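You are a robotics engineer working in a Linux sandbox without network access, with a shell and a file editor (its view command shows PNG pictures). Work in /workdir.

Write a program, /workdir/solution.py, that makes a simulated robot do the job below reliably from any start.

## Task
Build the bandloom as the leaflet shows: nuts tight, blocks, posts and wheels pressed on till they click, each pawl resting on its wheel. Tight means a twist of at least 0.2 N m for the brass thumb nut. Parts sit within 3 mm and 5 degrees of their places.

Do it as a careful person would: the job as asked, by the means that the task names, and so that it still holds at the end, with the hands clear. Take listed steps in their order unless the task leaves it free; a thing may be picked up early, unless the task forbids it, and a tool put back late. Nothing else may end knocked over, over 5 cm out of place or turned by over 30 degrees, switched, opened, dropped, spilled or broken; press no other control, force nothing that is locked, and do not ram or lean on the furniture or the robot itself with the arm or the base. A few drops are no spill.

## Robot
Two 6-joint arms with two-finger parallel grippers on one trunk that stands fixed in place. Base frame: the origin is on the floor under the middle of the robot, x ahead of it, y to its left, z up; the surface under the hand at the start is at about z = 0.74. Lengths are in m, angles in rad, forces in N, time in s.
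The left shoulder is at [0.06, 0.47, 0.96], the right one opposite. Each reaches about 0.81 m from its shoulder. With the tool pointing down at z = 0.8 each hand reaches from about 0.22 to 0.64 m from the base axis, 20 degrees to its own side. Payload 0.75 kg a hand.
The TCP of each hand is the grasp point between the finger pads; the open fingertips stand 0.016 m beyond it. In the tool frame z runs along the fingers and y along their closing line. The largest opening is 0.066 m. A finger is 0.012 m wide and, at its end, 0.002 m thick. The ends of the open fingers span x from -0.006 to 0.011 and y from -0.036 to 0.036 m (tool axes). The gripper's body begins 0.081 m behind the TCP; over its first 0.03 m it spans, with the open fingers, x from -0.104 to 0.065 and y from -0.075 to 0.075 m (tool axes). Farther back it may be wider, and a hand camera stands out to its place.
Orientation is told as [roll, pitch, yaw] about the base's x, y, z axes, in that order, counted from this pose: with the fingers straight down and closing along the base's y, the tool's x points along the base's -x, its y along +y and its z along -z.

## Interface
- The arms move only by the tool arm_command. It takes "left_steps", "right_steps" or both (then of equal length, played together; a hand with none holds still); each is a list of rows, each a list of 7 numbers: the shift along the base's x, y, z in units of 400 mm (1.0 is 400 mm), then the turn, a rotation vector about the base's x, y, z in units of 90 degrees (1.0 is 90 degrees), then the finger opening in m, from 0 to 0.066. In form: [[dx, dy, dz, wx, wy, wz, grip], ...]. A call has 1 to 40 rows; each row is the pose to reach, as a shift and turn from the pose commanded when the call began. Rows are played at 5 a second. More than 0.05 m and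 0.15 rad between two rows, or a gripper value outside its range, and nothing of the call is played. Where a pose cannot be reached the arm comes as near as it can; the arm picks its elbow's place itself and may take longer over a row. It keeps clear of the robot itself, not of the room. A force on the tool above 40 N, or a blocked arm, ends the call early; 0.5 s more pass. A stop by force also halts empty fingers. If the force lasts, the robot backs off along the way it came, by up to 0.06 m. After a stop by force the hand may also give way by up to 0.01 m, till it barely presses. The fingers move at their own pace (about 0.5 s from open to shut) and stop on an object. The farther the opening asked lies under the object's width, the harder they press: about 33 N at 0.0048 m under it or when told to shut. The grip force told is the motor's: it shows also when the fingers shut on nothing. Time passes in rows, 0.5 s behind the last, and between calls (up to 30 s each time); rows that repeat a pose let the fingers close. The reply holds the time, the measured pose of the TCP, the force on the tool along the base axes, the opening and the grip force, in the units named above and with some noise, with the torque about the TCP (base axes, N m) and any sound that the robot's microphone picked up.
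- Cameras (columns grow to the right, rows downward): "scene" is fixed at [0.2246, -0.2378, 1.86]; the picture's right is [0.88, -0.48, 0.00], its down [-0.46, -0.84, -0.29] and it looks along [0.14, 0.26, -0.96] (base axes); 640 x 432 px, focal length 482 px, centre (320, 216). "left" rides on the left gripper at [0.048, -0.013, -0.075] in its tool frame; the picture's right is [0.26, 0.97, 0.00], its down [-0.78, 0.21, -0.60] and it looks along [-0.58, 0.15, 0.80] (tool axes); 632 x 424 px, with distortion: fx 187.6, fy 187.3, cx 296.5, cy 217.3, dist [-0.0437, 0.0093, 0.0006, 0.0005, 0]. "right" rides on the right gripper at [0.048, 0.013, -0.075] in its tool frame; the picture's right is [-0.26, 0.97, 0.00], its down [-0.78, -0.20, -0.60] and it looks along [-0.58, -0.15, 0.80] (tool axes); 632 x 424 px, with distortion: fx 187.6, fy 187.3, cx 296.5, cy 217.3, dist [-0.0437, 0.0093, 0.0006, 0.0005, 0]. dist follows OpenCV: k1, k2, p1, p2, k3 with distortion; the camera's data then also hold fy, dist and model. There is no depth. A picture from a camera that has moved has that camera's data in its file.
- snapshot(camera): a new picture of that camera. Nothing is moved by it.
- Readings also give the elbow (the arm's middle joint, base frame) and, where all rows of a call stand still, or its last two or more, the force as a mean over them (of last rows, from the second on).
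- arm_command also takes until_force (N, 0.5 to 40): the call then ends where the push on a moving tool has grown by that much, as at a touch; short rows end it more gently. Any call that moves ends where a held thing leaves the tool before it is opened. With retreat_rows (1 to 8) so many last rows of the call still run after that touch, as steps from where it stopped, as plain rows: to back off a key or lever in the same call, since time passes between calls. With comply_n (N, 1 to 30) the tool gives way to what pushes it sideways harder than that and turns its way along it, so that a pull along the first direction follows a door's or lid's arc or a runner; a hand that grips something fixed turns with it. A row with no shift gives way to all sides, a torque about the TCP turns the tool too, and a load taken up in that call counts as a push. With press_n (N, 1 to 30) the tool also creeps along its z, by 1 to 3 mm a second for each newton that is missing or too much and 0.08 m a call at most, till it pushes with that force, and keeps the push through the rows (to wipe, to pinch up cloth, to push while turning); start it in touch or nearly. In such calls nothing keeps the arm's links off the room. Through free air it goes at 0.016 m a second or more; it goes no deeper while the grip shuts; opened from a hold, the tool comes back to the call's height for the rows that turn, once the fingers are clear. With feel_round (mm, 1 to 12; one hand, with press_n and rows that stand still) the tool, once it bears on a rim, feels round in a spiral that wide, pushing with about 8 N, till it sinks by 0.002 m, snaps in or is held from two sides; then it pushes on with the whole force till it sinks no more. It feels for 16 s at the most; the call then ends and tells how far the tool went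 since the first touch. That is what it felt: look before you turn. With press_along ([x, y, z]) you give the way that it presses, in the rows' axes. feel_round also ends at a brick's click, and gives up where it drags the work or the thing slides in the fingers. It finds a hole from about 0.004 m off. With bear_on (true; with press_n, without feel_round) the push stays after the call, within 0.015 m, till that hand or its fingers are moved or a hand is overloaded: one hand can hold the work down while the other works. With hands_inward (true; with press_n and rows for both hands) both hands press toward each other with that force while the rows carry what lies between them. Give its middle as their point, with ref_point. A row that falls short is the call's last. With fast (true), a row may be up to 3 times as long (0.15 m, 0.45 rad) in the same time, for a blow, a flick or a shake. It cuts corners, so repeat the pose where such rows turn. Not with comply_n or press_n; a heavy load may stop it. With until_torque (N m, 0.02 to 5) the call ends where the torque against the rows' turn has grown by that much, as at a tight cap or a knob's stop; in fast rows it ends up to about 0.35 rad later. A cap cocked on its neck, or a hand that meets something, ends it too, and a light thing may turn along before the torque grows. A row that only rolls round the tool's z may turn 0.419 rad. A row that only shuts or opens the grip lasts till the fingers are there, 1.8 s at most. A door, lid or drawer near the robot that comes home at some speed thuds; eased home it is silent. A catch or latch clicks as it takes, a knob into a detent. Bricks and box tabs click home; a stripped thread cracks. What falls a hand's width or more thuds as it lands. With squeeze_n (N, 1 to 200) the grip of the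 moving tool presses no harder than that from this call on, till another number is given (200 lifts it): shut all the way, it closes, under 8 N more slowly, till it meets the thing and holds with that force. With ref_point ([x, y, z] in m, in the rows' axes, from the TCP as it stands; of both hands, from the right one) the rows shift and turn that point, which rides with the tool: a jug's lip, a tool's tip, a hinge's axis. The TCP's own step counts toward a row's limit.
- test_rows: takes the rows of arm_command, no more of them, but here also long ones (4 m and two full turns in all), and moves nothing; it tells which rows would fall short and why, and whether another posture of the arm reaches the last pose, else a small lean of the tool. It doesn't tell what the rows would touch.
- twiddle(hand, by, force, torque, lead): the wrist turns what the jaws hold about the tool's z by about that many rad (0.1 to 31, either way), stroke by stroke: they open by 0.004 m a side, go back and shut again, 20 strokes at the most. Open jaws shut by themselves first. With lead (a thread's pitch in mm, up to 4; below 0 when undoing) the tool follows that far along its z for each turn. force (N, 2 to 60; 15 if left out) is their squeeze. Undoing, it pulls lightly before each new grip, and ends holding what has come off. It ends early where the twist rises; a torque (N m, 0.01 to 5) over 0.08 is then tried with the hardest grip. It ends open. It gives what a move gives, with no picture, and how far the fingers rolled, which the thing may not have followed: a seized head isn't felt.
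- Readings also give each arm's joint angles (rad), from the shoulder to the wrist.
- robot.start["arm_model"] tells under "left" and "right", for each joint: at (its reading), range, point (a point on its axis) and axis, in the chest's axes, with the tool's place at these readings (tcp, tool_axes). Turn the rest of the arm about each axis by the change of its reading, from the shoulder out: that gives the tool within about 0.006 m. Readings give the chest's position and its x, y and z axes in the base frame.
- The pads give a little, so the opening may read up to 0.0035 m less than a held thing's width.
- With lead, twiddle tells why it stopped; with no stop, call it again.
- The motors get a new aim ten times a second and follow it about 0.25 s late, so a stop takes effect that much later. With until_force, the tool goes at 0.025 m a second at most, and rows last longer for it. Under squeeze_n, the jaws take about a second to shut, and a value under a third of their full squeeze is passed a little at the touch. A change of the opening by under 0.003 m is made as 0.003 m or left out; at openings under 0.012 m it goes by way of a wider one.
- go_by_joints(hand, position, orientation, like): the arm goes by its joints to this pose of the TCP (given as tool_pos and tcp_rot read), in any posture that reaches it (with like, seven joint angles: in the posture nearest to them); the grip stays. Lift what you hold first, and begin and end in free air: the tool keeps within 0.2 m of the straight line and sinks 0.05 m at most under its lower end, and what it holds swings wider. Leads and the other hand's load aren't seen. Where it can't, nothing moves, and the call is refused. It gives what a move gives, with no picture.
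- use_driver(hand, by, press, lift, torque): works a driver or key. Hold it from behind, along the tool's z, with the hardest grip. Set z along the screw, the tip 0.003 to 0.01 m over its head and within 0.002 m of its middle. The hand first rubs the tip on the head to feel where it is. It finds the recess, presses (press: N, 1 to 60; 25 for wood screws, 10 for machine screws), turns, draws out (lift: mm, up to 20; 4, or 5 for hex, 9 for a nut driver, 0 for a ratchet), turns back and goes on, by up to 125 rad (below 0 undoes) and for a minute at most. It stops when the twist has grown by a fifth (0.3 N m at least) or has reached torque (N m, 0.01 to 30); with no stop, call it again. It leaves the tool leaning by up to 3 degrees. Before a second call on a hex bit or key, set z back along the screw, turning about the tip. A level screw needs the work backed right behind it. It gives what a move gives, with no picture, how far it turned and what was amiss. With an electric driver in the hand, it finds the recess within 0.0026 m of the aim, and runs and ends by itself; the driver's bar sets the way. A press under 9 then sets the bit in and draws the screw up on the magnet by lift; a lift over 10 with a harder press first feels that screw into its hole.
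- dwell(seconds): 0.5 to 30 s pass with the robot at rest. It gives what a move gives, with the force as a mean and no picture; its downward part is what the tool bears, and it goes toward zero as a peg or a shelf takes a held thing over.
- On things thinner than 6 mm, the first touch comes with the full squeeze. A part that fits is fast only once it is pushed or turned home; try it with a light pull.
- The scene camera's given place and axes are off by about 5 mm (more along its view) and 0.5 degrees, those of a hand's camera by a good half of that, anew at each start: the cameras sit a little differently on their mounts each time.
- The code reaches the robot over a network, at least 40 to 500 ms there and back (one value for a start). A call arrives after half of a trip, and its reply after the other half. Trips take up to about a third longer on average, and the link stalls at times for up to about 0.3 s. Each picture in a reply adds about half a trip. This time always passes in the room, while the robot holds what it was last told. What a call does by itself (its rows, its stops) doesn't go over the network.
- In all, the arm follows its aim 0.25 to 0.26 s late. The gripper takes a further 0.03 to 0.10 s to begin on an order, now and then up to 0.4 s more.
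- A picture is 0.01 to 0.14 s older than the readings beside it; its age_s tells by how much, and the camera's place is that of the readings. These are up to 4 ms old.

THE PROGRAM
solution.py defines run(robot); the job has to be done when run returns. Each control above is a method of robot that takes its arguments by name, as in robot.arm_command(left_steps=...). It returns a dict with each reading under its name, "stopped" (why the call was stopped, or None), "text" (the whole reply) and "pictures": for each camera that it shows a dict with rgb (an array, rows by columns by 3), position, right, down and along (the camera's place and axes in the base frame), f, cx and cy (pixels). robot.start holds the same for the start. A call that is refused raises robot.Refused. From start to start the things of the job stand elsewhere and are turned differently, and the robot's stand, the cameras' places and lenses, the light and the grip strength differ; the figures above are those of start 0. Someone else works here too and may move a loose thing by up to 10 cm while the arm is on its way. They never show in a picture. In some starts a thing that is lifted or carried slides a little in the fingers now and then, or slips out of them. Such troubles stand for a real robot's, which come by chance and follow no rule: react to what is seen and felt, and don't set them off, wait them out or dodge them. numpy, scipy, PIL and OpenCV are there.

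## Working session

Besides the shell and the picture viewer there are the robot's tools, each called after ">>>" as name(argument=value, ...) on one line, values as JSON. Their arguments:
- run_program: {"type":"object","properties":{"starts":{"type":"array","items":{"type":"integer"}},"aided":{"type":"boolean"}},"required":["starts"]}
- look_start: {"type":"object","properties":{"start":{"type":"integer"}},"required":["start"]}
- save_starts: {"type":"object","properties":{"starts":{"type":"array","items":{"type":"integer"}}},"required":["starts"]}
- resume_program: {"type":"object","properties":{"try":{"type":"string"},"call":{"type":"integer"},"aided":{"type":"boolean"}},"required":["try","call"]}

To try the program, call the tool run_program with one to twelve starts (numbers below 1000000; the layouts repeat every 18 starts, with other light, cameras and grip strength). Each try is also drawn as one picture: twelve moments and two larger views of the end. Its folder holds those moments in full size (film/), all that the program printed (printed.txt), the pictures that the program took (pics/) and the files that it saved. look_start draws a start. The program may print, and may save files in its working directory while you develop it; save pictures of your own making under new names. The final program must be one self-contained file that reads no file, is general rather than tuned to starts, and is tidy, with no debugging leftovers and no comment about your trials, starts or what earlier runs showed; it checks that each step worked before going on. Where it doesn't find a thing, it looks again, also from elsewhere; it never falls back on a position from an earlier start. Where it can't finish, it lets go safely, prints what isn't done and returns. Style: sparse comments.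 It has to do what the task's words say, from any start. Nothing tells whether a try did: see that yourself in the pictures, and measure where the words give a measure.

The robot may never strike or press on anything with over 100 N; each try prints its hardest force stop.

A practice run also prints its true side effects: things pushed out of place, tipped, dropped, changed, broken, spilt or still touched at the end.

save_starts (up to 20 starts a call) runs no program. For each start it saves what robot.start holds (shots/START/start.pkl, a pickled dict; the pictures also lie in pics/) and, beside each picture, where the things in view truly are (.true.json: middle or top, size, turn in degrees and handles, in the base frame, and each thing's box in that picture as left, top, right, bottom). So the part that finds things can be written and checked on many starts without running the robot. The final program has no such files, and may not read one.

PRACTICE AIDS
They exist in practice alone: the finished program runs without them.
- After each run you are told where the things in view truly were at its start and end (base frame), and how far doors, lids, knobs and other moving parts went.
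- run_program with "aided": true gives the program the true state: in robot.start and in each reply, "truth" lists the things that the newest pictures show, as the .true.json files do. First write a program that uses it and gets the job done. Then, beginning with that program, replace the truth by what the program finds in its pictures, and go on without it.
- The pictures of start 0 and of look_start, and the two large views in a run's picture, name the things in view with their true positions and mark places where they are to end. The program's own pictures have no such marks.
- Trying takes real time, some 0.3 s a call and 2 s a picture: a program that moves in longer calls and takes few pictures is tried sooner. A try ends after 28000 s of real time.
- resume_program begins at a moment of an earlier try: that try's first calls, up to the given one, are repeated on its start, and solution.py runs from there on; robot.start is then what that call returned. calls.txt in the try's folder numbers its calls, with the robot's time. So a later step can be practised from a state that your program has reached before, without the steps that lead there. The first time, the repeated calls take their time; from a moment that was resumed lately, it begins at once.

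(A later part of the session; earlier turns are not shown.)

```bash
cd /workdir && cat src/a_geom.py src/c_see.py src/b_parts.py
```

```text
"""Builds the bandloom: the left arm assembles, the right arm feeds parts and steadies the work.

Parts are found by fitting their edge models to the pictures. Lengths are in metres, shapes are given in millimetres.
"""
import itertools

import cv2
import numpy as np
from scipy.spatial import ConvexHull
from scipy.spatial.transform import Rotation

MM = 1e-3
PI = np.pi
EX, EY, EZ = np.eye(3)


# ---------------------------------------------------------------- rigid motions

def unit(v):
    v = np.asarray(v, float)
    return v / np.maximum(np.linalg.norm(v, axis=-1, keepdims=True), 1e-12)


def norm(v):
    return float(np.linalg.norm(v))


def expm(w):
    w = np.array(w, float)
    if w.ndim == 1:
        return cv2.Rodrigues(w)[0]
    return Rotation.from_rotvec(w.reshape(-1, 3)).as_matrix().reshape(w.shape + (3,))


def logm(R):
    return Rotation.from_matrix(R).as_rotvec()


def pose(R=np.eye(3), p=np.zeros(3)):
    """One pose, or a stack of them; the helpers below take stacks too."""
    p = np.asarray(p)
    T = np.zeros(max(R.shape[:-2], p.shape[:-1], key=len) + (4, 4))
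    T[..., :3, :3], T[..., :3, 3], T[..., 3, 3] = R, p, 1
    return T


def shift(x=0.0, y=0.0, z=0.0):
    return pose(p=(x, y, z))


def at_mm(x=0.0, y=0.0, z=0.0):
    return shift(x * MM, y * MM, z * MM)


def turn(axis, angle):
    return pose(expm(np.multiply.outer(angle, axis)))


def inv(T):
    R = np.swapaxes(T[..., :3, :3], -1, -2)
    return pose(R, -(R @ T[..., :3, 3:])[..., 0])


def apply(T, P):
    P = np.asarray(P)
    return P @ np.swapaxes(T[..., :3, :3], -1, -2) + (T[..., :3, 3] if P.ndim == 1 else T[..., None, :3, 3])


def moved(T, d):
    return pose(T[..., :3, :3], T[..., :3, 3] + d)


def nudged(T, x):
    """T shifted by x[:3] and turned by x[3:] about its own origin, both in world axes."""
    return pose(expm(x[..., 3:]) @ T[..., :3, :3], T[..., :3, 3] + x[..., :3])


def diff(A, B):
    """The x for which nudged(B, x) is A."""
    return np.concatenate([A[..., :3, 3] - B[..., :3, 3], logm(A[..., :3, :3] @ np.swapaxes(B[..., :3, :3], -1, -2))], -1)


def between(A, B, s):
    return nudged(A, np.multiply.outer(s, diff(B, A)))


def wrap(a):
    return (a + PI) % (2 * PI) - PI


def heading(v):
    return float(np.arctan2(v[1], v[0]))


def angle(a, b):
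    return np.arccos(np.clip((unit(a) * unit(b)).sum(-1), -1, 1))


def swing(a, b):
    """The least rotation that takes the direction a to b."""
    axis = np.cross(a, b)
    return expm(unit(axis if norm(axis) > 1e-9 else np.cross(a, (0.6, 0.64, 0.48))) * angle(a, b))


# ---------------------------------------------------------------- shapes

UPRIGHT = turn(EX, PI / 2)


class Shape:
    """Convex pieces for sight lines and collisions, and sampled edges for matching pictures."""

    def __init__(self, step=2.0):
        self.step = step
        self.hulls, self.rows, self.lines = [], [], 0

    def count(self, length):
        return max(1, int(round(length / self.step)))

    def edge(self, a, b, n1, n2, smooth=False, line=None):
        n = self.count(norm(b - a) / MM)
        self.lines += line is None
        P = a + (np.arange(n)[:, None] + 0.5) / n * (b - a)
        rest = np.r_[unit(b - a), n1, n2, smooth, self.lines, norm(b - a) / n]
        self.rows.append(np.c_[P, np.tile(rest, (n, 1))])

    def prism(self, outline, z0, z1, at=np.eye(4), solid=True, hole=False):
        """A counter-clockwise outline drawn out from z0 to z1."""
        Q = np.array(outline, float)
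        lo, hi = (apply(at, np.c_[Q, np.full(len(Q), z)] * MM) for z in (z0, z1))
        up = at[:3, 2]
        N = np.cross(unit(np.roll(lo, -1, 0) - lo), up) * (-1 if hole else 1)
        for P, cap in ((lo, -up), (hi, up)):
            for i in range(len(Q)):
                self.edge(P[i], P[(i + 1) % len(Q)], N[i], cap, line=None if N[i] @ N[i - 1] < 0.9 or i == 0 else 0)
        for i in range(len(Q)):
            self.edge(lo[i], hi[i], N[i - 1], N[i], smooth=N[i] @ N[i - 1] > 0.9)
        if solid and not hole:
            for piece in convex_pieces(Q):
                self.hulls.append(np.r_[lo[piece], hi[piece]])
        return self

    def box(self, x0, x1, y0, y1, z0, z1, at=np.eye(4), **how):
        return self.prism([(x0, y0), (x1, y0), (x1, y1), (x0, y1)], z0, z1, at, **how)

    def lathe(self, profile, at=np.eye(4), solid=True):
        """A profile of (radius, height) pairs, from the bottom up, turned round z."""
        Q = np.array(profile, float)
        n = int(np.clip(8 * round(Q[:, 0].max() / 2.5), 16, 40))
        D = unit(np.diff(np.r_[[[0, Q[0, 1]]], Q, [[0, Q[-1, 1]]]], axis=0))

        def ring(r, z, a, origin=1.0):
            return np.c_[r * np.cos(a), r * np.sin(a), np.full(len(a), z)] @ at[:3, :3].T + at[:3, 3] * origin

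        a = np.arange(n + 1) * 2 * PI / n
        N = [ring(d[1], -d[0], a + PI / n, 0.0) for d in D]
        rings = [ring(r * MM * (1 + 3.3 / n ** 2), z * MM, a) for r, z in Q]
        for k, P in enumerate(rings):
            for i in range(n):
                self.edge(P[i], P[i + 1], N[k][i], N[k + 1][i], line=0 if i else None)
            if k and Q[k, 1] > Q[k - 1, 1] + 0.01:
                for i in range(n):
                    self.edge(rings[k - 1][i + 1], P[i + 1], N[k][i], N[k][i + 1], smooth=True)
                if solid:
                    self.hulls.append(np.r_[rings[k - 1][:n:n // 8], P[:n:n // 8]] if n < 24 else
                                      np.concatenate([ring(r * MM, z * MM, np.arange(12) * PI / 6) for r, z in Q[k - 1:k + 1]]))
        return self

    def circle(self, r, z, at=np.eye(4), facing=1):
        """The mouth of a hole."""
        a = np.arange(13) * PI / 6
        P = apply(at, np.c_[r * 1.023 * np.cos(a), r * 1.023 * np.sin(a), np.full(13, z)] * MM)
        for i in range(12):
            self.edge(P[i], P[i + 1], at[:3, 2] * facing, at[:3, 2] * facing, line=0 if i else None)
        return self

    def solid(self, points, at=np.eye(4), edges=False):
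        P = apply(at, np.array(points, float) * MM)
        self.hulls.append(P)
        hull = ConvexHull(P)
        for i, N in enumerate(hull.equations[:, :3] if edges else ()):
            for k, j in enumerate(hull.neighbors[i]):
                M = hull.equations[j, :3]
                if j > i and N @ M < 0.9999:
                    self.edge(*P[np.delete(hull.simplices[i], k)], N, M, smooth=N @ M > 0.8)
        return self

    def block(self, xs, ys, zs, at=np.eye(4)):
        """A box that takes up room but has no edges to match."""
        return self.solid(list(itertools.product(xs, ys, zs)), at)

    def done(self):
        E = np.concatenate(self.rows) if self.rows else np.zeros((0, 15))
        self.P, self.T, self.N1, self.N2 = (E[:, i:i + 3] for i in (0, 3, 6, 9))
        self.smooth, self.line, self.length = E[:, 12] > 0, E[:, 13].astype(int), E[:, 14]
        planes = [ConvexHull(h).equations for h in self.hulls]
        planes = [p[np.unique(p.round(5), axis=0, return_index=True)[1]] for p in planes]
        self.planes = np.concatenate(planes).astype(np.float32)
        self.first = np.cumsum([0] + [len(p) for p in planes[:-1]])
        self.corners = np.concatenate(self.hulls)
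        self.corners = self.corners[ConvexHull(self.corners).vertices]
        self.lo, self.hi = self.corners.min(0), self.corners.max(0)
        self.middle = (self.lo + self.hi) / 2
        self.radius = np.linalg.norm(self.corners - self.middle, axis=1).max()
        return self

    def distance(self, P):
        """A lower bound of each point's distance to the shape, negative inside."""
        d = self.planes[:, :3] @ P.T.astype(np.float32) + self.planes[:, 3:]
        return np.maximum.reduceat(d, self.first, axis=0).min(0)

    def hides(self, P, eye, grow=-0.00025):
        """Which of the sight lines from the eye to P pass through the shape."""
        out = np.zeros(len(P), bool)
        ray = P - eye
        with np.errstate(divide='ignore', invalid='ignore'):
            u, v = (self.lo - abs(grow) - eye) / ray, (self.hi + abs(grow) - eye) / ray
            near = np.flatnonzero(np.fmax(np.minimum(u, v).max(1), 0) < np.fmin(np.maximum(u, v).min(1), 1))
            if len(near):
                a = (self.planes[:, :3] @ eye + self.planes[:, 3] - grow).astype(np.float32)[:, None]
                b = self.planes[:, :3] @ ray[near].T.astype(np.float32) + np.float32(1e-12)
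                t = -a / b
                enter = np.maximum.reduceat(np.where(b < 0, t, 0), self.first, axis=0)
                leave = np.minimum.reduceat(np.where(b > 0, t, 1), self.first, axis=0)
                out[near] = (np.maximum(enter, 0) < np.minimum(leave, 1)).any(0)
        return out


def convex_pieces(Q):
    """Index lists of convex polygons that tile the counter-clockwise outline Q."""
    def bend(a, b, c):
        return (b[0] - a[0]) * (c[1] - b[1]) - (b[1] - a[1]) * (c[0] - b[0])

    def convex(ids):
        return all(bend(Q[ids[i - 2]], Q[ids[i - 1]], Q[ids[i]]) > -1e-9 for i in range(len(ids)))

    left, pieces = list(range(len(Q))), []
    while not convex(left):
        ears = []
        for i in range(len(left)):
            a, b, c = ids = left[i - 1], left[i], left[(i + 1) % len(left)]
            if bend(Q[a], Q[b], Q[c]) > 1e-9 and not any(
                    min(bend(Q[a], Q[b], Q[j]), bend(Q[b], Q[c], Q[j]), bend(Q[c], Q[a], Q[j])) > -1e-9
                    for j in left if j not in ids):
                ears.append((norm(Q[a] - Q[c]), list(ids)))
        pieces.append(min(ears)[1])
        left.remove(pieces[-1][1])
    pieces.append(left)
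    merged = True
    while merged:
        merged = False
        for a, b in itertools.combinations(pieces, 2):
            both = sorted(set(a + b))
            if len(both) == len(a) + len(b) - 2 and convex(both):
                pieces = [p for p in pieces if p is not a and p is not b] + [both]
                merged = True
                break
    return pieces


# ---------------------------------------------------------------- pictures and edge fitting

def sample(image, uv):
    uv = np.asarray(uv, np.float32)
    flat = uv.reshape(-1, 2)
    flat = np.r_[flat, np.zeros((-len(flat) % 256 + 256, 2), np.float32)].reshape(-1, 256, 2)
    out = cv2.remap(image, flat, None, cv2.INTER_LINEAR, borderMode=cv2.BORDER_REPLICATE)
    return out.reshape((-1,) + image.shape[2:])[:uv.size // 2].reshape(uv.shape[:-1] + image.shape[2:])


class View:
    """A picture with its camera; T is the camera's pose, x to the right, y down, z along the view."""

    def __init__(self, picture):
        self.rgb = np.asarray(picture['rgb'], np.uint8)
        u, _, v = np.linalg.svd(np.array([picture['right'], picture['down'], picture['along']]).T)
        self.T = pose(u @ v, picture['position'])
        self.f = np.array([picture['f'], picture.get('fy', picture['f'])])
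        self.c = np.array([picture['cx'], picture['cy']]) + PIXEL_ORIGIN
        self.dist = np.array(picture.get('dist', np.zeros(5)), float)
        self.size = np.array(self.rgb.shape[1::-1])
        self.tone = np.sqrt(self.rgb.astype(np.float32) + 12) * 16
        self.screens = []

    def lens(self, X):
        """Pixels of points in the camera's frame."""
        k1, k2, p1, p2 = self.dist[:4]
        z = np.maximum(X[..., 2], 1e-3)
        x, y = X[..., 0] / z, X[..., 1] / z
        r2 = np.minimum(x * x + y * y, 6)
        k = 1 + r2 * (k1 + k2 * r2)
        return np.stack([x * k + 2 * p1 * x * y + p2 * (r2 + 2 * x * x),
                         y * k + p1 * (r2 + 2 * y * y) + 2 * p2 * x * y], -1) * self.f + self.c

    def project(self, P):
        return self.lens((np.asarray(P) - self.T[:3, 3]) @ self.T[:3, :3])

    def rays(self, uv):
        K = np.array([[self.f[0], 0, self.c[0]], [0, self.f[1], self.c[1]], [0, 0, 1]])
        xy = cv2.undistortPoints(np.array(uv, float).reshape(-1, 1, 2), K, self.dist).reshape(-1, 2)
        return unit(np.c_[xy, np.ones(len(xy))]) @ self.T[:3, :3].T

    def on_level(self, uv, z):
        d = self.rays(uv)
        return self.T[:3, 3] + d * (z - self.T[2, 3]) / np.minimum(d[:, 2:], -1e-3)

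    def inside(self, uv, margin=3):
        return ((uv > margin) & (uv < self.size - 1 - margin)).all(-1)

    def open_to(self, P, others=()):
        """Which points are in the picture and not behind the hand or the given (shape, pose) pairs."""
        ok = self.inside(self.project(P))
        for shape, T, grow in self.screens + [(s, T, -0.00025) for s, T in others]:
            back, i = inv(T), np.flatnonzero(ok)
            ok[i] = ~shape.hides(apply(back, P[i]), apply(back, self.T[:3, 3]), grow)
        return ok


class Edges:
    """The edge samples of one shape that one view can show."""

    def __init__(self, view, shape, T, others=(), spacing=2.5):
        self.view, self.shape = view, shape
        eye = apply(inv(T), view.T[:3, 3])
        sight = unit(eye - shape.P)
        a, b = (sight * shape.N1).sum(1), (sight * shape.N2).sum(1)
        outline = a * b < 0
        i = np.flatnonzero(outline | (~shape.smooth & (a > 0.02) & (b > 0.02)))
        P = apply(T, shape.P[i])
        span = np.linalg.norm(view.project(P + shape.T[i] @ T[:3, :3].T * shape.length[i, None]) - view.project(P), axis=1)
        span = np.minimum(span, 4 * spacing) * view.inside(view.project(P))
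        keep = np.diff(np.floor(np.r_[0, np.cumsum(span)] / spacing)) > 0
        i, P = i[keep], P[keep]
        self.possible = len(i)
        ok = ~shape.hides(shape.P[i], eye)
        self.own = int(ok.sum())
        ok[ok] = view.open_to(P[ok], others)
        self.i = i = i[ok]
        self.outline, self.line = outline[i], shape.line[i]
        self.P, self.T = shape.P[i], shape.T[i]
        self.sense = np.where(a[i] > b[i], 1.0, -1.0) * np.sign((np.cross(shape.N1[i], shape.N2[i]) * self.T).sum(1) + 1e-9)

    def __len__(self):
        return len(self.i)

    def place(self, T):
        """World points, their pixels, and the edge normals in the picture (outward on outlines)."""
        P = apply(T, self.P)
        uv = self.view.project(P)
        t = unit(self.view.project(P + self.T @ T[:3, :3].T * 1e-4) - uv)
        return P, uv, np.c_[-t[:, 1], t[:, 0]] * self.sense[:, None]

    def slopes(self, P, uv, n):
        """How far each sample moves along its normal, in pixels for a metre along each world axis."""
        return np.stack([((self.view.project(P + e * 1e-5) - uv) * n).sum(1) for e in np.eye(3)], 1) * 1e5

    def contrast(self, uv, n, offsets):
        """Edge strength across each sample at evenly spaced offsets, averaged a little along the edge."""
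        step = offsets[1] - offsets[0]
        reach = max(1, int(round(0.75 / step)))
        s = offsets[0] + step * np.arange(-reach, len(offsets) + reach)
        grid = uv[:, None] + n[:, None] * s[:, None]
        along = np.c_[n[:, 1], -n[:, 0]][:, None] * 0.8
        tone = sample(self.view.tone, grid + along) + sample(self.view.tone, grid - along)
        g = (tone[:, 2 * reach:] - tone[:, :-2 * reach]) / (4 * reach * step)
        joined = ((self.line[1:] == self.line[:-1]) & (np.abs(np.diff(uv, axis=0)).max(1) < 12))[:, None, None].astype(np.float32)
        total, count = g.copy(), np.ones((len(g), 1, 1), np.float32)
        total[1:] += g[:-1] * joined
        total[:-1] += g[1:] * joined
        count[1:] += joined
        count[:-1] += joined
        return np.sqrt(((total / count) ** 2).mean(2))

    def match(self, uv, n, sigma):
        """For each sample: the offset of the picture's edge along the normal, and the trust in it."""
        step = 0.5 if sigma < 2.1 else 1.0
        k = int(np.ceil((2.2 * sigma + 1) / step))
        s = np.arange(-k, k + 1) * step
        g = self.contrast(uv, n, s)
        a, b, c = g[:, :-2], g[:, 1:-1], g[:, 2:]
        at = s[1:-1] + step * np.clip(0.5 * (c - a) / np.maximum(2 * b - a - c, 1e-6), -0.5, 0.5)
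        w = (b >= a) * (b > c) * strength(b) * np.exp(-0.5 * (at / sigma) ** 2)
        total = w.sum(1)
        return (w * at).sum(1) / (total + 1e-9), total / (total + 0.25), w.max(1)


def strength(g):
    g = np.maximum(g - 0.8, 0)
    return g / (g + 3.0)


PIXEL_ORIGIN = -0.5


# ---------------------------------------------------------------- the kit

def mirrored(half):
    return half + [(-x, z) for x, z in reversed(half)]


def at_mm(x=0.0, y=0.0, z=0.0):
    return shift(x * MM, y * MM, z * MM)


def base_shape(D):
    s = Shape(3).box(-152, 152, -115.5, 115.5, -D.bt, 0)
    for y in (D.mid + D.dow, D.mid - D.dow):
        for x in (-D.dx, D.dx):
            s.lathe([(D.dr, 0), (D.dr, D.dh - 1), (D.dr - 1, D.dh)], at_mm(x, y))
    for y in (D.mid + D.stud, D.mid - D.stud):
        s.lathe([(D.sr, 0), (D.sr, D.sh - 1), (D.sr - 1, D.sh)], at_mm(0, y))
    return s.lathe([(D.pr, 0), (D.pr, D.ph - 1), (D.pr - 1, D.ph)], at_mm(D.px, D.py)).done()


def side_shape(D, eared):
    """The wall's middle plane is y = 0; the flange lies toward +y."""
    rise = [(D.e1, D.H), (D.e2, D.eH), (D.e3, D.eH), (D.e4, D.h)] if eared else [(D.r1, D.H), (D.r2, D.h)]
    half = [(148, 0), (148, D.cz), (D.cx, D.H), (D.bx + D.bw, D.H), (D.bx + D.bw, D.bz), (D.bx - D.bw, D.bz), (D.bx - D.bw, D.H)] + rise + [
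        (D.nx + D.nw, D.h), (D.nx + D.nw, D.nz), (D.nx - D.nw, D.nz), (D.nx - D.nw, D.h), (D.mw, D.h), (D.mw, D.mz)]
    s = Shape().prism(mirrored(half), -D.wt, D.wt, UPRIGHT).box(-D.fx, D.fx, D.wt, D.fy, 0, D.ft)
    for x, y, r in ((-D.dx, D.wall - D.dow, D.hr), (D.dx, D.wall - D.dow, D.hr), (0, D.wall - D.stud, D.hr2)):
        s.circle(r, D.ft, at_mm(x, y))
    for x in (-D.ex, D.ex) if eared else ():
        s.lathe([(D.er, D.wt), (D.er, D.el - 1), (D.er - 1, D.el)], at_mm(x, 0, D.ez) @ UPRIGHT)
    return s.done()


def brace_shape(D):
    half = [(D.k1, 0), (D.k1, D.kz), (D.k2, D.kz), (D.k2, 0), (99, 0), (99, D.kh)]
    return Shape().prism(mirrored(half), -D.kt, D.kt, UPRIGHT).done()


def beam_shape(D):
    """Along z, with the brass end up; z = 0 is the middle of the barrel."""
    return Shape().lathe([(D.jr - 1, -D.j0), (D.jr, 1 - D.j0), (D.jr, -D.j1), (D.br - 1, -D.j1), (D.br, 1 - D.j1), (D.br, D.j1 - 1), (D.br - 1, D.j1), (D.jr, D.j1),
                          (D.jr, D.c0), (D.cr, D.c0), (D.cr, D.c1), (D.ar, D.c1), (D.ar, D.a1 - 1), (D.ar - 1, D.a1)]).done()


def block_shape(D):
    """z = 0 is the shoulder under the head."""
    return Shape(1.5).box(-D.ow, D.ow, -D.ot, D.ot, 0, D.oh).box(-D.sw, D.sw, -D.st, D.st, -D.sl, 0).done()


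def post_shape(D):
    half = [(D.p0, 0), (D.p1, D.pH), (D.ps, D.pH), (D.ps, D.pz)]
    return Shape(1.5).prism(mirrored(half), -D.pt, D.pt, UPRIGHT).box(-D.tw, D.tw, -D.tt, D.tt, -D.tl, 0).done()


def pawl_shape(D):
    """The eye is at the origin; the arm lies along x and the tooth points toward -y."""
    a0 = np.arcsin(D.aw / D.ey)
    eye = [(D.ey * np.cos(a), D.ey * np.sin(a)) for a in np.linspace(a0, 2 * PI - a0, 16)]
    arm = [(D.t0, -D.aw2), (D.t1, -D.ty), (D.t2, -D.ty), (D.t3, -D.aw2), (D.al, -D.aw2), (D.al, D.aw3), (D.ak, D.aw4)]
    s = Shape(1.5).prism(eye + arm, -6, 6, solid=False).circle(D.eh, 6).circle(D.eh, -6, facing=-1)
    s.solid([(x, y, z) for x, y in eye for z in (-6, 6)])
    return s.solid([(x, y, z) for x, y in [eye[0], eye[-1]] + arm[-3:] for z in (-6, 6)]).done()


def wheel_shape(D):
    """z = 0 is the face with the bore; the knob is up."""
    s = Shape(1.5).lathe([(D.w0, D.wz), (D.w0, D.w1), (D.w2, D.w1 + 1), (D.w2, D.w3), (D.w4, 28)])
    return s.lathe([(D.wr, 0), (D.wr, D.wz)]).done()


def nut_shape(D):
    return Shape(1.5).lathe([(D.nr - 1, -7), (D.nr, -6), (D.nr, 6), (D.nr - 1, 7)]).circle(D.nh, 7).circle(D.nh, -7, facing=-1).done()


def bobbin_shape(D):
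    half = [(D.yr, D.yz), (16, D.yz), (16, D.yh)]
    s = Shape(1.5).lathe([(r, -z) for r, z in reversed(half)] + half)
    return s.circle(D.yo, D.yh).circle(D.yo, -D.yh, facing=-1).done()


def heddle_shape(D):
    """z = 0 is the underside of the top bar."""
    s = Shape().box(-100, 100, -D.ht, D.ht, 0, D.hh).box(-D.hw, D.hw, -D.ht, D.ht, -D.hb, -D.hc)
    return s.solid(list(itertools.product((-D.hw + 4, D.hw - 4), (-2, 2), (-D.hc, 0)))).done()


def socket_shape(D, wide):
    x, h = (D.ux, D.uh) if wide else (D.vx, D.vh)
    y = D.uy if wide else D.vy
    return Shape(1.5).box(-x, x, -y, y, 0, h).box(D.uw - x, x - D.uw, D.uw - y, y - D.uw, 0, h, hole=True).done()


def mat_shape(D):
    return Shape(6).box(-D.mx, D.mx, -D.my, D.my, -9, 0).done()


DIMS = dict(bt=12, mid=-19, dow=53.5, stud=40, wall=82, dx=70, dr=3, dh=9, sr=4, sh=22, pr=3, ph=49, px=70, py=96,
            H=75, h=46, cz=65, cx=138, bx=115, bw=6.3, bz=50, r1=84, r2=70, e1=95, e2=90, e3=74, e4=70, eH=89, nx=55, nw=6.3, nz=38, mw=10, mz=38,
            wt=6, fx=85, fy=58, ft=8, hr=3.3, hr2=4.3, ex=82, ez=81, er=3, el=24,
            k1=75.6, k2=88.4, kz=8, kh=22, kt=6,
            jr=6, j0=89, j1=74, br=14, c0=91, cr=8, c1=94, ar=6, a1=111,
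            ow=14, ot=7, oh=14, sw=6, st=6, sl=19,
            p0=16, p1=11, pH=60, ps=4.3, pz=46, pt=8, tw=10, tt=6, tl=8,
            ey=8.5, aw=4, aw2=4, aw3=1, aw4=3, ak=30, t0=31, t1=33, t2=34, t3=35, ty=7, al=41.5, eh=3.3,
            w0=14, wz=8, w1=15, w2=13, w3=25, w4=10, wr=21,
            nr=13, nh=4, yr=13, yz=23.5, yh=27.5, yo=3.5, ht=4, hh=14, hw=62, hb=68, hc=58,
            ux=15, uy=12, uh=12, uw=5, vx=12, vy=12, vh=16, mx=172, my=500)


class Dims:
    def __init__(self, d):
        self.__dict__.update(d)


MAKERS = dict(base=base_shape, plain=lambda D: side_shape(D, False), eared=lambda D: side_shape(D, True), brace=brace_shape, beam=beam_shape,
              block=block_shape, post=post_shape, pawl=pawl_shape, wheel=wheel_shape, nut=nut_shape, bobbin=bobbin_shape, heddle=heddle_shape,
              socket=lambda D: socket_shape(D, False), wide_socket=lambda D: socket_shape(D, True), mat=mat_shape)
```

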